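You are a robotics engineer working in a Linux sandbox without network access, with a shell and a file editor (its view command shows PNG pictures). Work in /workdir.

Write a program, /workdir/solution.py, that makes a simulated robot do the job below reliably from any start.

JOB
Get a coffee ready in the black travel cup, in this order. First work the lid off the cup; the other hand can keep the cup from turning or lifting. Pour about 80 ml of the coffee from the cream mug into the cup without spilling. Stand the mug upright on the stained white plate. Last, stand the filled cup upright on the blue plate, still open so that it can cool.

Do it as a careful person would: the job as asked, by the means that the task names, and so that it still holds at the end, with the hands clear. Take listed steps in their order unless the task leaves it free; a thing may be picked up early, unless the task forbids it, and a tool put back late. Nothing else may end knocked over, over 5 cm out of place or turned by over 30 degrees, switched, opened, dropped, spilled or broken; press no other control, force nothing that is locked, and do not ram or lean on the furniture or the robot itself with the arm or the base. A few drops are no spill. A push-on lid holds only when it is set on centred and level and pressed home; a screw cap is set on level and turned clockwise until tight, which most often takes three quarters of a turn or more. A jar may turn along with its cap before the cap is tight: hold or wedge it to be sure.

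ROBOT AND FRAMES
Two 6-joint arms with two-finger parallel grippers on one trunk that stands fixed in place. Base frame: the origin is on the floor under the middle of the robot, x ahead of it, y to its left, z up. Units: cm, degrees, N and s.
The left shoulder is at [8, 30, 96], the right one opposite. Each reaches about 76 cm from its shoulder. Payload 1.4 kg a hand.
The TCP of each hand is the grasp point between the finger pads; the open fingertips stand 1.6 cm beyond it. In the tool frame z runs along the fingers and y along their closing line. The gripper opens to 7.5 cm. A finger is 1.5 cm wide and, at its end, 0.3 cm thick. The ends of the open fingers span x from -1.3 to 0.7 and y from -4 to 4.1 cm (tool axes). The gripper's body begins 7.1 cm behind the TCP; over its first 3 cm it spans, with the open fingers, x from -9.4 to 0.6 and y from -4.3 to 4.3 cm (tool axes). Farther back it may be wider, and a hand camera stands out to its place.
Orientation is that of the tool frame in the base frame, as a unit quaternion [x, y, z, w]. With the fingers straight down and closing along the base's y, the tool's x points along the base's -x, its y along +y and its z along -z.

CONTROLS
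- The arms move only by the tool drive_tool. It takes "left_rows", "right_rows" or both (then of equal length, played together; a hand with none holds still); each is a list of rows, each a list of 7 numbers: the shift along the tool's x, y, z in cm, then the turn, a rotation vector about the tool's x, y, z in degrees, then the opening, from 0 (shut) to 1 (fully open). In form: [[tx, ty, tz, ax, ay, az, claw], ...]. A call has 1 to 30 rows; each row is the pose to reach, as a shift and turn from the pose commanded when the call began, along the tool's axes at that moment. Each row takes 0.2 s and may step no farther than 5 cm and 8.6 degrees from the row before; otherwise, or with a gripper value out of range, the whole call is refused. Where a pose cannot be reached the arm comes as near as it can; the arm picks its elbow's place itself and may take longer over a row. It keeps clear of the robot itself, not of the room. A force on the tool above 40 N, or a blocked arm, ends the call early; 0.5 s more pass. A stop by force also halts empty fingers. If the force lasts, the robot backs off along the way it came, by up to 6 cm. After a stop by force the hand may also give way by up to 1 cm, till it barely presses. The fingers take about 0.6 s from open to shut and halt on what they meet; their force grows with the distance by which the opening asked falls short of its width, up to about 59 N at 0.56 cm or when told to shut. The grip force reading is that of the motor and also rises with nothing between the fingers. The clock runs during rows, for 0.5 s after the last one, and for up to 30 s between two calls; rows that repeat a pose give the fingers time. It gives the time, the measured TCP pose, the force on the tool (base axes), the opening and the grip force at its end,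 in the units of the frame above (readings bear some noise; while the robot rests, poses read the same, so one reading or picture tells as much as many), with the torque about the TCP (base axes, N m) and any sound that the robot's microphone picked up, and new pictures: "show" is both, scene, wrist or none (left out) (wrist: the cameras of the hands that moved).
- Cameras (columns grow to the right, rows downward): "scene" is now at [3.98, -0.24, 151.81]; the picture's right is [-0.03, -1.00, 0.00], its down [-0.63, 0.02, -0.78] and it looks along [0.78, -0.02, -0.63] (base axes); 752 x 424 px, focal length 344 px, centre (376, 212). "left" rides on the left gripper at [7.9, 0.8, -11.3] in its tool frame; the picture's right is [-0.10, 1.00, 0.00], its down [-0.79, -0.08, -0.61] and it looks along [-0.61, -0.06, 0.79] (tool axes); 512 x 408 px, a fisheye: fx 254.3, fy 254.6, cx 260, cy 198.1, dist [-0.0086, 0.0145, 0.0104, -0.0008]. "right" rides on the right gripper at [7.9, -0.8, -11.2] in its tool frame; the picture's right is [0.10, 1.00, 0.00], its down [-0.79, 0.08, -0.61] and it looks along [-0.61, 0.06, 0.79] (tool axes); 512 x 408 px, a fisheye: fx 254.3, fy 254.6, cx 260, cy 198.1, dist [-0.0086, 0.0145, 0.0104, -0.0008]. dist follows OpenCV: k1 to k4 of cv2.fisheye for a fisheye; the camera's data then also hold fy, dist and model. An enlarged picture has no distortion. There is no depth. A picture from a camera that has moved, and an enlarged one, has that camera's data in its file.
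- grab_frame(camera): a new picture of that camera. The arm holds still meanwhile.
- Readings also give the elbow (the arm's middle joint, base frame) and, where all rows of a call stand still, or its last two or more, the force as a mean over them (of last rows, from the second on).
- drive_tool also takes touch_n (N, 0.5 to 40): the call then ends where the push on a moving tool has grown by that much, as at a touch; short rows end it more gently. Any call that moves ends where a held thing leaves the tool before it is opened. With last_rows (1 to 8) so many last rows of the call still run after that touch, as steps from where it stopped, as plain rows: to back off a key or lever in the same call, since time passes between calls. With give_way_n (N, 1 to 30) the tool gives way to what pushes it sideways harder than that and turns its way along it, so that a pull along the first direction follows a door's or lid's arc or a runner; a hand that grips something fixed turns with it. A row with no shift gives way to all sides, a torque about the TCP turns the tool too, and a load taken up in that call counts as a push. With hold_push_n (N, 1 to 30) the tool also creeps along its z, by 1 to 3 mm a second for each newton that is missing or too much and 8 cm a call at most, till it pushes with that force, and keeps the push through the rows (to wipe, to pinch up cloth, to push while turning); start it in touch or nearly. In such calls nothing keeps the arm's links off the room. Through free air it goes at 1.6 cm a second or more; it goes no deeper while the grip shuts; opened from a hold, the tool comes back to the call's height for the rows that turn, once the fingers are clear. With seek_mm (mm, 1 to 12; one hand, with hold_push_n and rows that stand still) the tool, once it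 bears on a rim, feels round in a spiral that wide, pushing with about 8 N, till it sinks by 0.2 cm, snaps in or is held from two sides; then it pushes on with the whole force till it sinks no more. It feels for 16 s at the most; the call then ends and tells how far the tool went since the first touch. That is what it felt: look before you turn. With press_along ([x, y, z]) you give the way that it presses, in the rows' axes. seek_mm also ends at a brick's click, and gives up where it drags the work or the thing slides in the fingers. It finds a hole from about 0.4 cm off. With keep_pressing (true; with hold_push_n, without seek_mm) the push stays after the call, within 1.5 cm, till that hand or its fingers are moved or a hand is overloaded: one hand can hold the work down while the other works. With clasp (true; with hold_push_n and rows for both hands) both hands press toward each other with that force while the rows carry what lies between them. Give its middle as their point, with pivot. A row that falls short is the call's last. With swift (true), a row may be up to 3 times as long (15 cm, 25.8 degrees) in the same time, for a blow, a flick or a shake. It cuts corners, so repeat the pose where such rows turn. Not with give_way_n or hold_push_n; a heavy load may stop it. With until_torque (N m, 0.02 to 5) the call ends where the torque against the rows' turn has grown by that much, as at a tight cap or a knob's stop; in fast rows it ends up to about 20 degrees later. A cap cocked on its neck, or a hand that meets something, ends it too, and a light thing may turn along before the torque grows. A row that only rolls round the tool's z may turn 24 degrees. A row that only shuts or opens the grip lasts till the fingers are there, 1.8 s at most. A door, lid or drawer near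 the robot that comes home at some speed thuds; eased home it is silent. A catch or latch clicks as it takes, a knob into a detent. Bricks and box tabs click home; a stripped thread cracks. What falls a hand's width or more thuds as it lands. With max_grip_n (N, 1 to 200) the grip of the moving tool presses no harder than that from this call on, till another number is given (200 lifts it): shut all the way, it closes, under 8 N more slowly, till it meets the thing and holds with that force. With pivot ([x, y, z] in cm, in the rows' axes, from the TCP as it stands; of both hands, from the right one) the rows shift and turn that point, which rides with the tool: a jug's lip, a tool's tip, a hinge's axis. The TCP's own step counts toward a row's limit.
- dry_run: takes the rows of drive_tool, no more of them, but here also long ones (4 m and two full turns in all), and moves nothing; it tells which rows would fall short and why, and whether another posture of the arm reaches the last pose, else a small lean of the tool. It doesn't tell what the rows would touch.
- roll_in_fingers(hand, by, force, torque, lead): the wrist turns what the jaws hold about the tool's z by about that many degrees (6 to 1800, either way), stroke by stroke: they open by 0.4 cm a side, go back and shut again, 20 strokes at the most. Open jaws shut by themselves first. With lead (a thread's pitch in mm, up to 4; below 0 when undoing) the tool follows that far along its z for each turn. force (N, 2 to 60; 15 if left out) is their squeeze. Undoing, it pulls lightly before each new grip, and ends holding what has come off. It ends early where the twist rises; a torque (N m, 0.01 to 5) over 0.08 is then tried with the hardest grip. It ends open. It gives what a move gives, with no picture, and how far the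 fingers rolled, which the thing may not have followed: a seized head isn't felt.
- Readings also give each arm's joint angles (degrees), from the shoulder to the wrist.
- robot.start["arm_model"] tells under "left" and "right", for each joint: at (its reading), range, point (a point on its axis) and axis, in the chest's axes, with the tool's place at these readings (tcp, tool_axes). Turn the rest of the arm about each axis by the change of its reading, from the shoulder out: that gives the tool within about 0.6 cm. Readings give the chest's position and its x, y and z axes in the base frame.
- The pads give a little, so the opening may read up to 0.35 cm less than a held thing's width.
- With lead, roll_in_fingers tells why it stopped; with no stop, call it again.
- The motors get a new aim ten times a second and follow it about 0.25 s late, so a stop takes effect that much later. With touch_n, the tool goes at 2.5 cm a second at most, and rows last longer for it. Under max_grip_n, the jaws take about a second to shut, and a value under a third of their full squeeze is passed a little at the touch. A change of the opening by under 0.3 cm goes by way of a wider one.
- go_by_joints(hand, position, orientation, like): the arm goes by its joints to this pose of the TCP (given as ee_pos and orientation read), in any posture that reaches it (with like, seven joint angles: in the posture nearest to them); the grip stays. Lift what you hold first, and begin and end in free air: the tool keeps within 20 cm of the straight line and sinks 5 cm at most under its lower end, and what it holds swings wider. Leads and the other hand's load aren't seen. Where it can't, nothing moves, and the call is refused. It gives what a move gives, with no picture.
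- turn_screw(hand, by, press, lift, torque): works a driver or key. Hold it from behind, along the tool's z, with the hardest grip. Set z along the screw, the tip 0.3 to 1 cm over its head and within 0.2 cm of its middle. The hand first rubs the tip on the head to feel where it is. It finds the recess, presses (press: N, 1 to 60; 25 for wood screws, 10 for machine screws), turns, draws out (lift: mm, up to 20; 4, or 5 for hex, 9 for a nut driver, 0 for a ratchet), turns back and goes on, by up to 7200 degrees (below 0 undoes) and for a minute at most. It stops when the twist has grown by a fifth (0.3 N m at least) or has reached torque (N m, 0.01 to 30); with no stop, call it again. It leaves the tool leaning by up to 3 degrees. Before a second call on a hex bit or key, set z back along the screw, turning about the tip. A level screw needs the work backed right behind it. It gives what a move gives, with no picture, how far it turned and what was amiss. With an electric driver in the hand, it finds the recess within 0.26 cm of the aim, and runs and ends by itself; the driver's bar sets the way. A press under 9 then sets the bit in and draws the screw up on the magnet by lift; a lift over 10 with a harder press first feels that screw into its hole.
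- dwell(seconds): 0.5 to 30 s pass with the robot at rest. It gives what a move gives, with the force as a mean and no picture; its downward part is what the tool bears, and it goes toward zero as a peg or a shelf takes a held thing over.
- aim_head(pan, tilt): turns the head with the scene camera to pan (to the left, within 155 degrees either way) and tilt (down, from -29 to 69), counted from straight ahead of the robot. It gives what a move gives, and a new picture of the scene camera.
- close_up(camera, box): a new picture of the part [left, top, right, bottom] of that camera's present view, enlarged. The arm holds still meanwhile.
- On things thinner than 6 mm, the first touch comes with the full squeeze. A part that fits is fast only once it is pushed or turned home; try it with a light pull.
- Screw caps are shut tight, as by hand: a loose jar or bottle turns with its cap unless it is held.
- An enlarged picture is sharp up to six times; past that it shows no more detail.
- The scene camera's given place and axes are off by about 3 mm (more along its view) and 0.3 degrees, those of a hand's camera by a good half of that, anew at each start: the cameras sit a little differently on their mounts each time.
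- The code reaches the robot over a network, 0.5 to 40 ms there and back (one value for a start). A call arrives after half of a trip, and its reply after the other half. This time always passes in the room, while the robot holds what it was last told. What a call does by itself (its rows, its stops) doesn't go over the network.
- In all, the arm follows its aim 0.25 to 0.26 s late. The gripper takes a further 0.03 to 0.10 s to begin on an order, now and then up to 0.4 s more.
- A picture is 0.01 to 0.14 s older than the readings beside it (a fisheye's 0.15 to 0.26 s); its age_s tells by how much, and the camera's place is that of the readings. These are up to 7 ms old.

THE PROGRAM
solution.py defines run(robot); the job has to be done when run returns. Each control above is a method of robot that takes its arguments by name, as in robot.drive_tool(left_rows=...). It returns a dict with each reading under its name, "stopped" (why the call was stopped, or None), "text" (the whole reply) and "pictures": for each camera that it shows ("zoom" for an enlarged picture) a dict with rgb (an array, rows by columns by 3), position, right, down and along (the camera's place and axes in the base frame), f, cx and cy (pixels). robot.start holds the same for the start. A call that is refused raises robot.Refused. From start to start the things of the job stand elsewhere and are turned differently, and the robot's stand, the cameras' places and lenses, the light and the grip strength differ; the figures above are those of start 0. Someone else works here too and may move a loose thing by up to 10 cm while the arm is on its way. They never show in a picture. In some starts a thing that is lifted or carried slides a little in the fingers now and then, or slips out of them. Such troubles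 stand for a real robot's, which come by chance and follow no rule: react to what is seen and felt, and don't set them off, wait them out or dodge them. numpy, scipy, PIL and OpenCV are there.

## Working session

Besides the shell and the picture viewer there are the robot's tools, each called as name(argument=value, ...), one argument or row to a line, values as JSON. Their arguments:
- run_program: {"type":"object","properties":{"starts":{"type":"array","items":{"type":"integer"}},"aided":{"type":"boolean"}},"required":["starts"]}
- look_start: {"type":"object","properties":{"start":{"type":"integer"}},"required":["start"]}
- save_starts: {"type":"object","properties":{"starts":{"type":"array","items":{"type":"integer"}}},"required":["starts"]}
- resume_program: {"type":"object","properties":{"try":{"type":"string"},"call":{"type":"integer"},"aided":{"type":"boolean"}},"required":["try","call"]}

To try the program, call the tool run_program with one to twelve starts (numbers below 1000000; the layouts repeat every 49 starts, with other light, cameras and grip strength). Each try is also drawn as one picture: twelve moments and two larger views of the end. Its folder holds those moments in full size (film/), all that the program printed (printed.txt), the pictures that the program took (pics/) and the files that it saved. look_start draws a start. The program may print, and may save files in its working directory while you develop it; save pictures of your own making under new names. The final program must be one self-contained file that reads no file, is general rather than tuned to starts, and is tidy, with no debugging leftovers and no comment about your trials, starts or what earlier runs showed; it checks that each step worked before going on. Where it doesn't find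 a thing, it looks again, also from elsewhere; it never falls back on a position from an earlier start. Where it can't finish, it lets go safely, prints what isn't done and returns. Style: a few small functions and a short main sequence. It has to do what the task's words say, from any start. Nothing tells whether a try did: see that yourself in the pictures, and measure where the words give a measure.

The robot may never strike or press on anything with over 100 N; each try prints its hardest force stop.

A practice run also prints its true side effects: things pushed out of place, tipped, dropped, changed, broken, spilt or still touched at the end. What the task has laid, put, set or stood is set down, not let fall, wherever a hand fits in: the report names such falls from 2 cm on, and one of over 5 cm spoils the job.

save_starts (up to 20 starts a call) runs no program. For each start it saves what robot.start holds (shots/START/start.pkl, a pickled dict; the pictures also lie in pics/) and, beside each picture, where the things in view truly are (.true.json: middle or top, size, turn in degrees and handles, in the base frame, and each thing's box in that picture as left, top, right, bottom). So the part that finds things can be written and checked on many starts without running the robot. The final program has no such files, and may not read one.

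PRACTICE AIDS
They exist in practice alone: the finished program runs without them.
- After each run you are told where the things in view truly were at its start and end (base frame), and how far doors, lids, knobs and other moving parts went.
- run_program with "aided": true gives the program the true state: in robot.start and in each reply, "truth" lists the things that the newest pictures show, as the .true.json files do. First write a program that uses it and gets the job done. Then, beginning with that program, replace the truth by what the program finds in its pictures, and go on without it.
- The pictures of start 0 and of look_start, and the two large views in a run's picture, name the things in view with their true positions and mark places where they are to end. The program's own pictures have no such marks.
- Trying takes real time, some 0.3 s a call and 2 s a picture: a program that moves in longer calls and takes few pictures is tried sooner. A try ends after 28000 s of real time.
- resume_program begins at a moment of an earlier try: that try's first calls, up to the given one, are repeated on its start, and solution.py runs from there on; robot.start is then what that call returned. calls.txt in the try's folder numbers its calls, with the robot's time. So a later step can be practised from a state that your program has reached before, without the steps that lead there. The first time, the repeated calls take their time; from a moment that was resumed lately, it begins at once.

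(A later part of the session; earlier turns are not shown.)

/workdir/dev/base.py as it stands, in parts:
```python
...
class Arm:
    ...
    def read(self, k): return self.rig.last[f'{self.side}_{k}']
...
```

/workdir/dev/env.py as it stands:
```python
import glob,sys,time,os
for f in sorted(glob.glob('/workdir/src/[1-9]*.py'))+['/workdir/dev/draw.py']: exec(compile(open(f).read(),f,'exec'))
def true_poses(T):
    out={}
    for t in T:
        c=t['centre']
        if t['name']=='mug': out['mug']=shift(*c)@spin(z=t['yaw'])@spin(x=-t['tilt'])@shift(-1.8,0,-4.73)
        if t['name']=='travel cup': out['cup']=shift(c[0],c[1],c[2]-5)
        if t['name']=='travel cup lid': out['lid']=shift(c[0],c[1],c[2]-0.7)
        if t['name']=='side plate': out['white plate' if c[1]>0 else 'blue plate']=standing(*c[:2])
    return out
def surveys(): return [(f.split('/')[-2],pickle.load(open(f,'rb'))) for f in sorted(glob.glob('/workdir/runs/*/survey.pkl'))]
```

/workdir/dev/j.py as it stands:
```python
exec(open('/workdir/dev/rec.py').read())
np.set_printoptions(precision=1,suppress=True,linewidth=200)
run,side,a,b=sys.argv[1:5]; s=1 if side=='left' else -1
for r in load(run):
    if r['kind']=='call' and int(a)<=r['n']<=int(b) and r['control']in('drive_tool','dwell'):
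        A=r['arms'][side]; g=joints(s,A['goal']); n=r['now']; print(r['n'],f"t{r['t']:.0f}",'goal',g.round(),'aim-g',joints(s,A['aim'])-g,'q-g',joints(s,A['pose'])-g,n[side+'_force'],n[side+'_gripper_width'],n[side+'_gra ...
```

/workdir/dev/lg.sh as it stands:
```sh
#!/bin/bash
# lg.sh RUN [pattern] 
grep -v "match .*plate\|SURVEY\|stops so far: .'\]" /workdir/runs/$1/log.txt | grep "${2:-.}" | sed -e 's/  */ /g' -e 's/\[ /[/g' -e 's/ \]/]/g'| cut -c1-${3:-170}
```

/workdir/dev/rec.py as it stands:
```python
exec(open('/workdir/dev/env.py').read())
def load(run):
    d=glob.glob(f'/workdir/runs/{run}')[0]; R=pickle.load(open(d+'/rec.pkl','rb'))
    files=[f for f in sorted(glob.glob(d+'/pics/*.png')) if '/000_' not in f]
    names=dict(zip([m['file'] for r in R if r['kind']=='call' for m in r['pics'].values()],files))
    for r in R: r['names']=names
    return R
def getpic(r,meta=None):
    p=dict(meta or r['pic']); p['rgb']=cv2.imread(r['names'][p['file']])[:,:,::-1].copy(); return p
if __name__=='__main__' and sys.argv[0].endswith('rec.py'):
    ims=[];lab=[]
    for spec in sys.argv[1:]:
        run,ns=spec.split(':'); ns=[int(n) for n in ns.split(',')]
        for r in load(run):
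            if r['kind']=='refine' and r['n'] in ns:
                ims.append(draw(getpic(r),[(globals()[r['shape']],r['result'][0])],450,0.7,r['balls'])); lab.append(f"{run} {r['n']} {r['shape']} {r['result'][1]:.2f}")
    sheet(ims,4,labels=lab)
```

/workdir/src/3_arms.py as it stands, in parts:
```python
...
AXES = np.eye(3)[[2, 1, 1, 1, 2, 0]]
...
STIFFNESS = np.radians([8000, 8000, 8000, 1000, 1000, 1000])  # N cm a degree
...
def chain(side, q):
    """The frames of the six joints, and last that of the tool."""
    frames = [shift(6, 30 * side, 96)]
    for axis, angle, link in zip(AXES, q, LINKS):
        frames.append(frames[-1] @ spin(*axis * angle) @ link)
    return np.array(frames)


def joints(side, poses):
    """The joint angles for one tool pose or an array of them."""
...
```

```bash
cd /workdir && cat > dev/w1.py <<'E'
exec(open('/workdir/dev/rec.py').read())
for run in sys.argv[1:]:
    R=[r for r in load(run) if r['kind']=='call']
    for side,s in (('left',1),('right',-1)):
      out=[]
      for r in R:
        if r['control'] in('dwell',):
            A=r['arms'][side]; q=joints(s,A['pose']); F=chain(s,q)[:6]; ax=np.einsum('kij,kj->ki',F[:,:3,:3],AXES)
            f=np.array(r['now'][side+'_force']); m=100*np.array(r['now'][side+'_moment'])
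            tau=np.cross(ax,A['pose'][:3,3]-F[:,:3,3])@f+ax@m
            print(run,side,r['n'],'lag',q-joints(s,A['aim']),'by force',tau/STIFFNESS)
E
python dev/w1.py 020_start0 020_start5 020_start14 020_start16
```

```text
020_start0 left 204 lag [ 0.02  2.57  1.7   4.18  2.03 -0.18] by force [-0.02  2.34  1.78  5.43  2.14 -0.12]
020_start0 left 231 lag [-0.01  2.46  1.67  3.78  0.06  0.31] by force [-0.07  1.79  1.12  3.04  0.15  0.37]
020_start0 right 204 lag [0.01 0.19 0.06 0.19 0.36 0.34] by force [ 0.11  0.02 -0.43 -3.14  0.9   0.3 ]
020_start0 right 231 lag [0.07 0.16 0.09 0.14 0.23 0.38] by force [ 0.11  0.05 -0.1  -1.    0.73  0.51]
020_start5 left 107 lag [ 0.16  1.24  1.72  4.03 -0.52  0.15] by force [ 0.25 -0.03  0.52  3.2   0.9   0.13]
020_start5 left 143 lag [ 0.03  1.71  2.26  5.42 -0.42 -0.15] by force [0.27 1.84 1.97 7.42 0.43 0.19]
020_start5 left 170 lag [-0.1   1.62  1.07  3.89  0.21  0.33] by force [-0.04  0.77  0.27  0.05  0.52  0.27]
020_start5 right 107 lag [ 0.17  0.26  0.06 -0.22  0.47  0.31] by force [ 0.02 -0.1  -0.52 -3.23  0.41  0.28]
020_start5 right 143 lag [ 0.04  0.14  0.13 -0.17  0.52  0.2 ] by force [-0.08  0.07  0.06 -0.01 -0.26 -0.04]
020_start5 right 170 lag [ 0.1   0.08  0.14 -0.16  0.39  0.23] by force [ 0.01  0.05 -0.04 -0.76  0.25  0.1 ]
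020_start14 left 117 lag [ 0.03  3.5   0.04  6.46  0.08 -0.05] by force [ 0.33  1.49  0.41 -3.17  0.9   0.17]
020_start14 left 152 lag [ 0.06  2.51  2.08  3.77 -0.08  0.36] by force [-0.08  2.14  1.2   2.51 -0.51  0.1 ]
020_start14 left 187 lag [0.03 1.35 2.38 4.13 0.3  0.06] by force [ 0.05  3.26  2.91 16.6   0.11 -0.1 ]
020_start14 left 222 lag [ 0.08  1.81  2.48  3.76  0.13 -0.01] by force [-0.44  2.67  1.77  6.42 -0.61 -0.38]
020_start14 right 117 lag [-0.1   0.58 -0.45  0.15  0.37  0.13] by force [ 0.16 -0.08 -0.4  -2.46  0.82  0.27]
020_start14 right 152 lag [-0.15  0.47 -0.37  0.17  0.39  0.08] by force [ 0.03  0.06 -0.14 -1.63  0.4   0.21]
020_start14 right 187 lag [-0.12  0.54 -0.51  0.32  0.2   0.19] by force [ 0.01 -0.05 -0.22 -1.29  0.12  0.11]
020_start14 right 222 lag [-0.18  0.38 -0.39  0.24  0.3   0.03] by force [ 0.12  0.13 -0.03 -1.18  0.82  0.04]
020_start16 left 104 lag [ 0.12  2.15  1.46  4.15 -2.5   0.04] by force [ 0.03  1.82  1.6   4.83 -2.99 -0.59]
020_start16 left 122 lag [-0.26  3.57  1.9   6.22  0.41  0.65] by force [-0.03  1.44  0.51  0.11  0.43  0.21]
020_start16 left 158 lag [ 0.28  3.03  2.33  6.52 -1.99 -1.08] by force [ 0.18  1.98  1.72  5.12 -2.08 -0.55]
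020_start16 left 172 lag [-0.02  3.34  1.8   6.2   0.45  0.03] by force [-0.1   1.23  0.65  1.39 -0.03  0.21]
020_start16 right 104 lag [-0.1   0.54 -0.46  0.16  0.32 -0.14] by force [ 0.07 -0.03 -0.19 -1.35  0.45  0.14]
020_start16 right 122 lag [-0.05  0.5  -0.43  0.17  0.29 -0.09] by force [ 0.12  0.14  0.13 -0.    0.79  0.25]
020_start16 right 158 lag [-0.08  0.5  -0.43  0.17  0.31 -0.13] by force [ 0.08  0.05 -0.01 -0.4   0.56  0.23]
020_start16 right 172 lag [-0.05  0.51 -0.46  0.19  0.29 -0.09] by force [ 0.18  0.2   0.17 -0.05  1.15  0.3 ]
```

```bash
cd /workdir && dev/lg.sh 020_start0 . 175 | sed -n 10,62p; dev/lg.sh 020_start10 . 175 | awk -F'[][]' '$2>=96 && $2<=156'
```

```text
[28] release left mug w 0.75 goal (59.0,11.0,-1.0;140) read (59.3,11.3,0.4;140) true [59.7 11.5 91.6] yaw 137.0 tilt 7 foot -0.6
[39] match cup (60.2,-11.4,0.0;0) [0.95, 0.57] err [-0.9 0.1 0.] 0 tilt 0
[40] match mug (59.8,11.0,0.0;136) [0.89] err [-0.6 -0. 0.] -0 tilt 0
[40] TAKE cup BY_TOP -1 h-10/d40 (60.2,-11.4,0.0;0) > (56.5,-9.0,0.0;0) q [25. 38. 62. 36. -26. 24.]
[44] confirm ('cup', 'mug') [0.83, 0.64] [0.52, 0.0]
[46] sight right cup 0.98 d [1.23 -1.19 -2.64] turn [-1.2 8.5 -0.1] cam [0.25] true [61.1 -11.5 91.4] yaw 0 tilt 0 foot 0.0
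[49] sight right cup 0.92 d [0.02 0.24 0.78] turn [-0.1 -1.8 0.1] cam [0.24] true [61.1 -11.5 91.4] yaw 0 tilt 0 foot 0.0
[52] taken w 6.93 off [0.11 0.04 0.39] trim [-0.27 0.2 0.76 -0.68 0.12 -0.49]
[55] carried right cup w 6.93 goal (56.5,-9.0,4.0;-0) read (57.0,-8.9,4.3;0) true [56.2 -10.1 93.] yaw 0 tilt 3 foot 1.4
[55] confirm () [0.91, 0.86, 0.98, 0.59, 0.7, 1.0, 0.87, 0.66, 0.89, 0.93, 0.88, 0.95, 0.57, 0.89, 0.83, 0.64, 0.98, 0.92] []
[58] release right cup w 6.93 goal (56.5,-9.0,-1.0;-0) read (56.8,-9.0,-0.4;-0) true [57.6 -9.3 91.4] yaw 0 tilt 1 foot 0.0
[68] match cup (56.7,-9.2,0.0;0) [0.95, 0.56] err [-0.9 0. 0.] 0 tilt 0
[69] match mug (60.1,11.1,0.0;133) [0.61] err [-0.3 0. 0.] -3 tilt 0
[69] TAKE cup BY_WAIST -1 h84/d42 (56.7,-9.2,0.0;0) > None q [6. 51. 56. 60. 47. 108.]
[74] confirm ('cup', 'mug') [0.96, 0.87] [0.0, 0.0]
[76] sight right cup 0.86 d [1.82 -0.06 -0.61] turn [0.3 6.3 -0.] cam [0.19] true [57.6 -9.2 91.4] yaw 0 tilt 0 foot 0.0
[82] SETBACK in sight the cup is not where the hand expects it shares [0.86, 0.07]
[90] match cup (56.7,-9.1,0.0;0) [0.95, 0.35] err [-0.9 0. 0.] 0 tilt 0
[91] match mug (60.1,11.1,0.0;132) [0.65] err [-0.3 0. 0.] -4 tilt 0
[91] TAKE cup BY_WAIST -1 h84/d42 (56.7,-9.1,0.0;0) > None q [6. 51. 56. 59. 47. 108.]
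[96] confirm ('cup', 'mug') [0.96, 0.63] [0.0, 0.0]
[98] sight right cup 0.85 d [1.75 -0.02 -0.56] turn [0.2 6.1 -0.] cam [0.18] true [57.6 -9.1 91.4] yaw 0 tilt 0 foot 0.0
[102] sight right cup 0.79 d [0.4 -0.03 -0.63] turn [-0.1 2.2 0.] cam [0.15] true [57.6 -9.1 91.4] yaw 0 tilt 0 foot 0.0
[108] taken w 5.54 off [0.04 -0.39 -0.03] trim [0.23 1.2 -1.61 0.96 -0.49 0.22]
[108] TAKE cup BY_LID 1 h-75/d20 (56.7,-9.1,0.0;0) > None q [-28. 48. 55. 16. -43. 20.]
[112] SETBACK in confirm the cup is no longer where it was shares [0.79, 0.71]
[113] release right cup w 5.54 goal (56.7,-9.1,0.0;-0) read (56.3,-9.0,0.1;0) true [55.7 -8.4 91.4] yaw 0 tilt 0 foot 0.0
[127] match cup (55.0,-8.4,0.0;0) [0.95, 0.59] err [-0.7 0. 0.] 0 tilt 0
[128] match mug (60.1,11.1,0.0;132) [0.61] err [-0.3 0. 0.] -4 tilt 0
[128] TAKE cup BY_WAIST -1 h86/d46 (55.0,-8.4,0.0;0) > None q [8. 49. 59. 61. 43. 106.]
[133] confirm ('cup', 'mug') [0.99, 0.64] [0.0, 0.0]
[135] sight right cup 0.87 d [1.43 -0.04 -0.76] turn [0.1 6.6 -0.] cam [0.16] true [55.7 -8.4 91.4] yaw 0 tilt 0 foot 0.0
[139] sight right cup 0.67 d [0.9 -0.04 0.67] turn [0.1 -0.6 -0.] cam [0.19] true [55.7 -8.4 91.4] yaw 0 tilt 0 foot 0.0
[145] taken w 5.53 off [-0.52 -0.44 0.46] trim [0.25 0.62 -1.73 0.85 -0.32 0.22]
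[145] TAKE cup BY_LID 1 h-75/d25 (55.0,-8.4,0.0;0) > None q [-29. 45. 55. 24. -41. 24.]
[150] confirm ('cup', 'mug') [0.66, 0.7] [0.11, 0.29]
[152] sight left cup 0.65 d [0.12 0.21 -0.84] turn [1.3 -0. 0.] cam [-0.06] true [54.7 -8.3 92.] yaw 0 tilt 0 foot 0.6
[155] sight left cup 0.66 d [0.03 -0.21 0.62] turn [1.4 0.2 0.] cam [-0.07] true [54.7 -8.3 92.] yaw 0 tilt 0 foot 0.6
[157] taken w 7.07 off [0.04 -0.05 -0.08] trim [-0.27 0.52 -0.57 0.59 0.41 0.02]
[158] note ['heard: pop']
[161] parted left cup w 7.07 goal (55.0,-8.4,2.8;0) read (55.1,-8.1,2.7;1) true [54.5 -8.2 91.5] yaw 0 tilt 1 foot 0.0
[162] parted right cup w 5.52 goal (55.3,-8.4,0.0;0) read (54.8,-8.3,-0.6;-0) true [54.5 -8.2 91.5] yaw 0 tilt 1 foot 0.0
[164] release right cup w 5.52 goal (55.3,-8.4,0.0;0) read (54.7,-8.3,-0.7;-0) true [54.5 -8.2 91.6] yaw 0 tilt 1 foot 0.1
[174] carried left lid w 7.08 goal (56.5,49.5,5.0;66) read (56.6,49.0,4.9;65) true [56.6 49.2 96.6] yaw 0 tilt 23 foot 3.3
[177] release left lid w 7.08 goal (56.5,49.5,-0.0;66) read (57.0,49.3,1.0;65) true [57.1 49.6 92.7] yaw 0 tilt 22 foot -0.6
[187] match cup (54.0,-8.2,0.0;0) [0.6, 0.9] err [-0.4 0. 0.] 0 tilt 0
[188] match mug (60.1,11.1,0.0;132) [0.64] err [-0.3 0. 0.] -4 tilt 0
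[189] match lid (57.2,49.5,0.0;0) [0.98] err [-0. 0.1 0.] 0 tilt 0
[189] TAKE mug BY_HANDLE 1 h-48/d38 (60.1,11.1,0.0;132) > None q [-8. 24. 93. 18. -30. 27.]
[193] confirm ('cup', 'mug') [0.83, 0.71] [0.0, 0.0]
[195] sight left mug 0.81 d [0.2 0.12 -1.28] turn [1. 1.2 -0.] cam [-0.07] true [60.4 11. 91.4] yaw 136.0 tilt 0 foot 0.0
[199] sight left mug 0.89 d [0.28 -0.51 0.35] turn [0.7 -1.6 -0.] cam [-0.11] true [60.4 11. 91.4] yaw 136.0 tilt 0 foot 0.0
[202] taken w 1.39 off [-0.14 0.08 0.08] trim [-0.29 0.63 -0.42 -0.7 0.52 -0.19]
[96] match cup (46.2,-7.9,0.0;0) [0.84, 0.48] err [-0.1 0. 0.] 0 tilt 0
[97] match mug (57.8,7.3,0.0;179) [0.72] err [0.3 -0.1 0.] -0 tilt 0
[97] TAKE cup BY_WAIST -1 h92/d46 (46.2,-7.9,0.0;0) > None q [10. 32. 87. 54. 43. 101.]
[101] confirm ('cup', 'mug') [0.84, 0.89] [0.0, 0.0]
[103] sight right cup 0.8 d [-0.05 0.23 0.06] turn [0.5 0.8 0.] cam [0.05] true [46.3 -7.9 91.4] yaw 0 tilt 0 foot 0.0
[105] sight right cup 0.7 d [0.11 0.05 -0.12] turn [0.1 0.2 0.] cam [0.05] true [46.3 -7.9 91.4] yaw 0 tilt 0 foot 0.0
[108] taken w 5.7 off [-0.09 0.06 0.13] trim [0.24 0.67 -0.11 0.19 -0.23 -0.28]
[108] TAKE cup BY_LID 1 h-85/d25 (46.2,-7.9,0.0;0) > None q [-32. 30. 79. 19. -46. 29.]
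[112] SETBACK in confirm the mug is no longer where it was shares [0.7, 0.35]
[113] release right cup w 5.7 goal (46.2,-7.9,0.0;0) read (46.2,-7.8,-0.2;0) true [46.1 -7.9 91.4] yaw 0 tilt 0 foot 0.0
[125] match cup (45.9,-7.8,0.0;0) [0.82, 0.47] err [-0.2 -0. 0.] 0 tilt 0
[126] match mug (57.6,7.3,0.0;179) [0.89] err [0.1 -0.1 0.] -0 tilt 0
[126] TAKE cup BY_WAIST -1 h92/d46 (45.9,-7.8,0.0;0) > None q [10. 31. 87. 53. 43. 101.]
[129] confirm ('cup', 'mug') [0.89, 0.85] [0.0, 0.0]
[131] sight right cup 0.8 d [-0.08 0.25 0.06] turn [0.5 1.2 -0.] cam [0.05] true [46.1 -7.8 91.4] yaw 0 tilt 0 foot 0.0
[134] sight right cup 0.7 d [0.2 -0.06 -0.08] turn [0.2 -0.1 -0.] cam [0.04] true [46.1 -7.8 91.4] yaw 0 tilt 0 foot 0.0
[136] taken w 5.71 off [-0.09 -0.16 0.04] trim [0.16 0.5 -0.17 0.19 0.31 -0.35]
[136] TAKE cup BY_LID 1 h-85/d25 (45.9,-7.8,0.0;0) > None q [-32. 29. 80. 19. -46. 29.]
[139] confirm ('cup', 'mug') [0.7, 0.68] [0.1, 0.67]
[141] SETBACK in sight the cup is not where the hand expects it shares [0.68, 0.38]
[142] release right cup w 5.71 goal (45.9,-7.8,0.0;0) read (45.7,-7.8,-0.1;0) true [45.7 -7.8 91.4] yaw 0 tilt 0 foot 0.0
[155] match cup (45.6,-7.8,0.0;0) [0.84, 0.43] err [-0.1 0. 0.] 0 tilt 0
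[156] match mug (57.6,7.3,0.0;179) [0.88] err [0.1 -0.1 0.] -0 tilt 0
[156] TAKE cup BY_WAIST -1 h92/d46 (45.6,-7.8,0.0;0) > None q [10. 31. 89. 53. 43. 102.]
```

```bash
cd /workdir && python dev/rec.py 020_start10:141,172,112 020_start0:82,102,139,152,155; python dev/j.py 020_start0 right 75 108
```

```text
75 t134 goal [-2. 51. 51. 73. 48. 96.] aim-g [-0.  0. -0.  0.  0. -0.] q-g [-0.3 -0.2 -0.8  0.8 -0.4 -0.1] [1.7, -0.5, 1.1] 7.47 0.0
77 t136 goal [  2.  66.  27.  85.  48. 102.] aim-g [-0. -0.  0.  0.  0. -0.] q-g [-0.2  0.   1.5 -0.5 -0.2 -0. ] [9.9, -1.8, 0.2] 7.47 0.0
78 t136 goal [  2.  66.  27.  85.  48. 102.] aim-g [ 0.2 -0.3  0.   0.2  0.2  0. ] q-g [ 0.2  0.6  0.   1.6 -0.4  0.1] [-4.5, -0.5, -0.8] 7.47 0.3
79 t137 goal [  2.  66.  27.  85.  48. 102.] aim-g [ 0.1 -0.9  0.  -1.3  0.6 -0.1] q-g [ 0.  -0.7  0.  -0.7  0.2 -0. ] [-6.4, -0.1, -0.6] 7.47 0.1
80 t138 goal [  2.  66.  27.  85.  48. 102.] aim-g [ 0.1 -0.2  0.  -0.6  0.4 -0.1] q-g [ 0.1 -1.3  0.  -1.5  0.3 -0.1] [-2.8, -0.2, 0.8] 7.47 0.1
81 t139 goal [  2.  66.  27.  85.  48. 102.] aim-g [0.  1.1 0.  0.9 0.  0. ] q-g [ 0.  -0.7  2.  -1.3  0.3 -0. ] [-0.6, -0.2, -0.8] 7.47 0.0
83 t140 goal [-2. 65. 27. 90. 48. 96.] aim-g [ 0.   1.1  0.  -2.6  0.   0. ] q-g [ 0.2  1.7  0.  -2.9  0.2  0.3] [4.9, 1.1, 0.3] 7.47 0.1
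84 t146 goal [-45. -12.  92.  75.  -0.   0.] aim-g [ 29.5  43.9 -44.7  10.1  32.7  65.7] q-g [ 29.7  45.1 -45.4  10.3  33.4  65.9] [10.6, -2.6, 6.0] 7.47 0.0
85 t151 goal [-45. -12.  92.  75.  -0.   0.] aim-g [ 12.2  20.1 -18.5   4.2  13.6  27.3] q-g [ 12.3  20.8 -19.1   4.6  14.1  27.6] [2.1, -1.1, 2.5] 7.47 0.1
86 t155 goal [-45. -12.  92.  75.  -0.   0.] aim-g [ 0. -0. -0.  0. -0.  0.] q-g [ 0.3  0.2 -0.2  0.1  0.4  0.4] [4.2, -1.2, 3.4] 7.47 0.1
92 t162 goal [-2. 34. 52. 72. 48. 96.] aim-g [-24.8 -25.4  23.    1.5 -27.5 -55.3] q-g [-25.1 -25.8  23.6   1.7 -27.8 -55.6] [-1.7, 0.6, -0.6] 7.47 0.1
93 t168 goal [-2. 34. 52. 72. 48. 96.] aim-g [ -5.6  -5.4   5.2   0.3  -6.2 -12.5] q-g [ -5.9  -5.9   5.4   0.7  -6.7 -12.5] [-8.7, 2.0, -5.3] 7.47 0.1
94 t170 goal [-2. 34. 52. 72. 48. 96.] aim-g [-0.  0. -0.  0.  0. -0.] q-g [-0.3 -0.3 -0.4  0.2 -0.4 -0.4] [5.4, -1.8, 2.6] 7.47 0.1
97 t171 goal [-2. 51. 52. 72. 48. 96.] aim-g [-0.  0. -0.  0.  0. -0.] q-g [-0.3 -0.9 -0.2  0.1 -0.2  0.1] [0.5, -0.6, 2.0] 7.47 0.0
99 t173 goal [  2.  66.  27.  84.  48. 102.] aim-g [-0. -0.  0.  0.  0. -0.] q-g [-0.1  0.3  0.6  0.  -0.1 -0.1] [5.4, -0.9, 1.4] 7.47 0.0
100 t174 goal [  2.  66.  27.  84.  48. 102.] aim-g [ 0.1 -0.6  0.  -0.3  0.1  0.1] q-g [-0.1 -0.6  0.  -0.4 -0.1 -0. ] [3.7, -0.5, 1.9] 7.47 0.1
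101 t174 goal [  2.  66.  27.  84.  48. 102.] aim-g [ 0.2 -0.   0.   0.1  0.2  0.1] q-g [-0.  -0.5  0.1 -0.5 -0.   0.1] [5.8, -0.6, 0.4] 7.47 0.0
103 t176 goal [  6.  68.  27.  81.  48. 108.] aim-g [ 0.2 -0.   0.   0.1  0.2  0.1] q-g [-0.1 -0.9  1.  -0.8  0.2  0.1] [4.8, -0.7, 0.5] 7.47 0.0
104 t177 goal [  6.  68.  27.  81.  48. 108.] aim-g [ 0.3  0.9  0.   0.8 -0.   0.1] q-g [ 0.   1.1  0.   1.6  0.3 -0.1] [6.9, 0.1, 0.7] 7.47 0.1
105 t178 goal [  6.  68.  27.  81.  48. 108.] aim-g [ 0.3 -0.2  0.  -0.7 -0.4  0.2] q-g [ 0.  -0.9  0.  -1.1  0.2  0.1] [-6.0, -0.6, -0.6] 7.47 0.1
106 t178 goal [  6.  68.  27.  81.  48. 108.] aim-g [ 0.3  0.6  0.   0.4 -0.6  0.2] q-g [ 0.1 -0.3  0.  -0.2 -0.1 -0.1] [0.6, -1.0, 1.7] 7.46 0.0
107 t179 goal [  6.  68.  27.  81.  48. 108.] aim-g [ 0.2  0.9  0.   0.7 -0.5  0.2] q-g [ 0.  -0.3  0.  -0.2 -0.1  0. ] [3.3, -1.1, 2.9] 7.47 0.1
108 t181 goal [  6.  68.  27.  81.  48. 108.] aim-g [ 0.2  0.9  0.   0.7 -0.5  0.2] q-g [ 0.1 -0.2  0.  -0.8  0.2  0. ] [-5.0, -1.1, 0.6] 5.54 40.5
```

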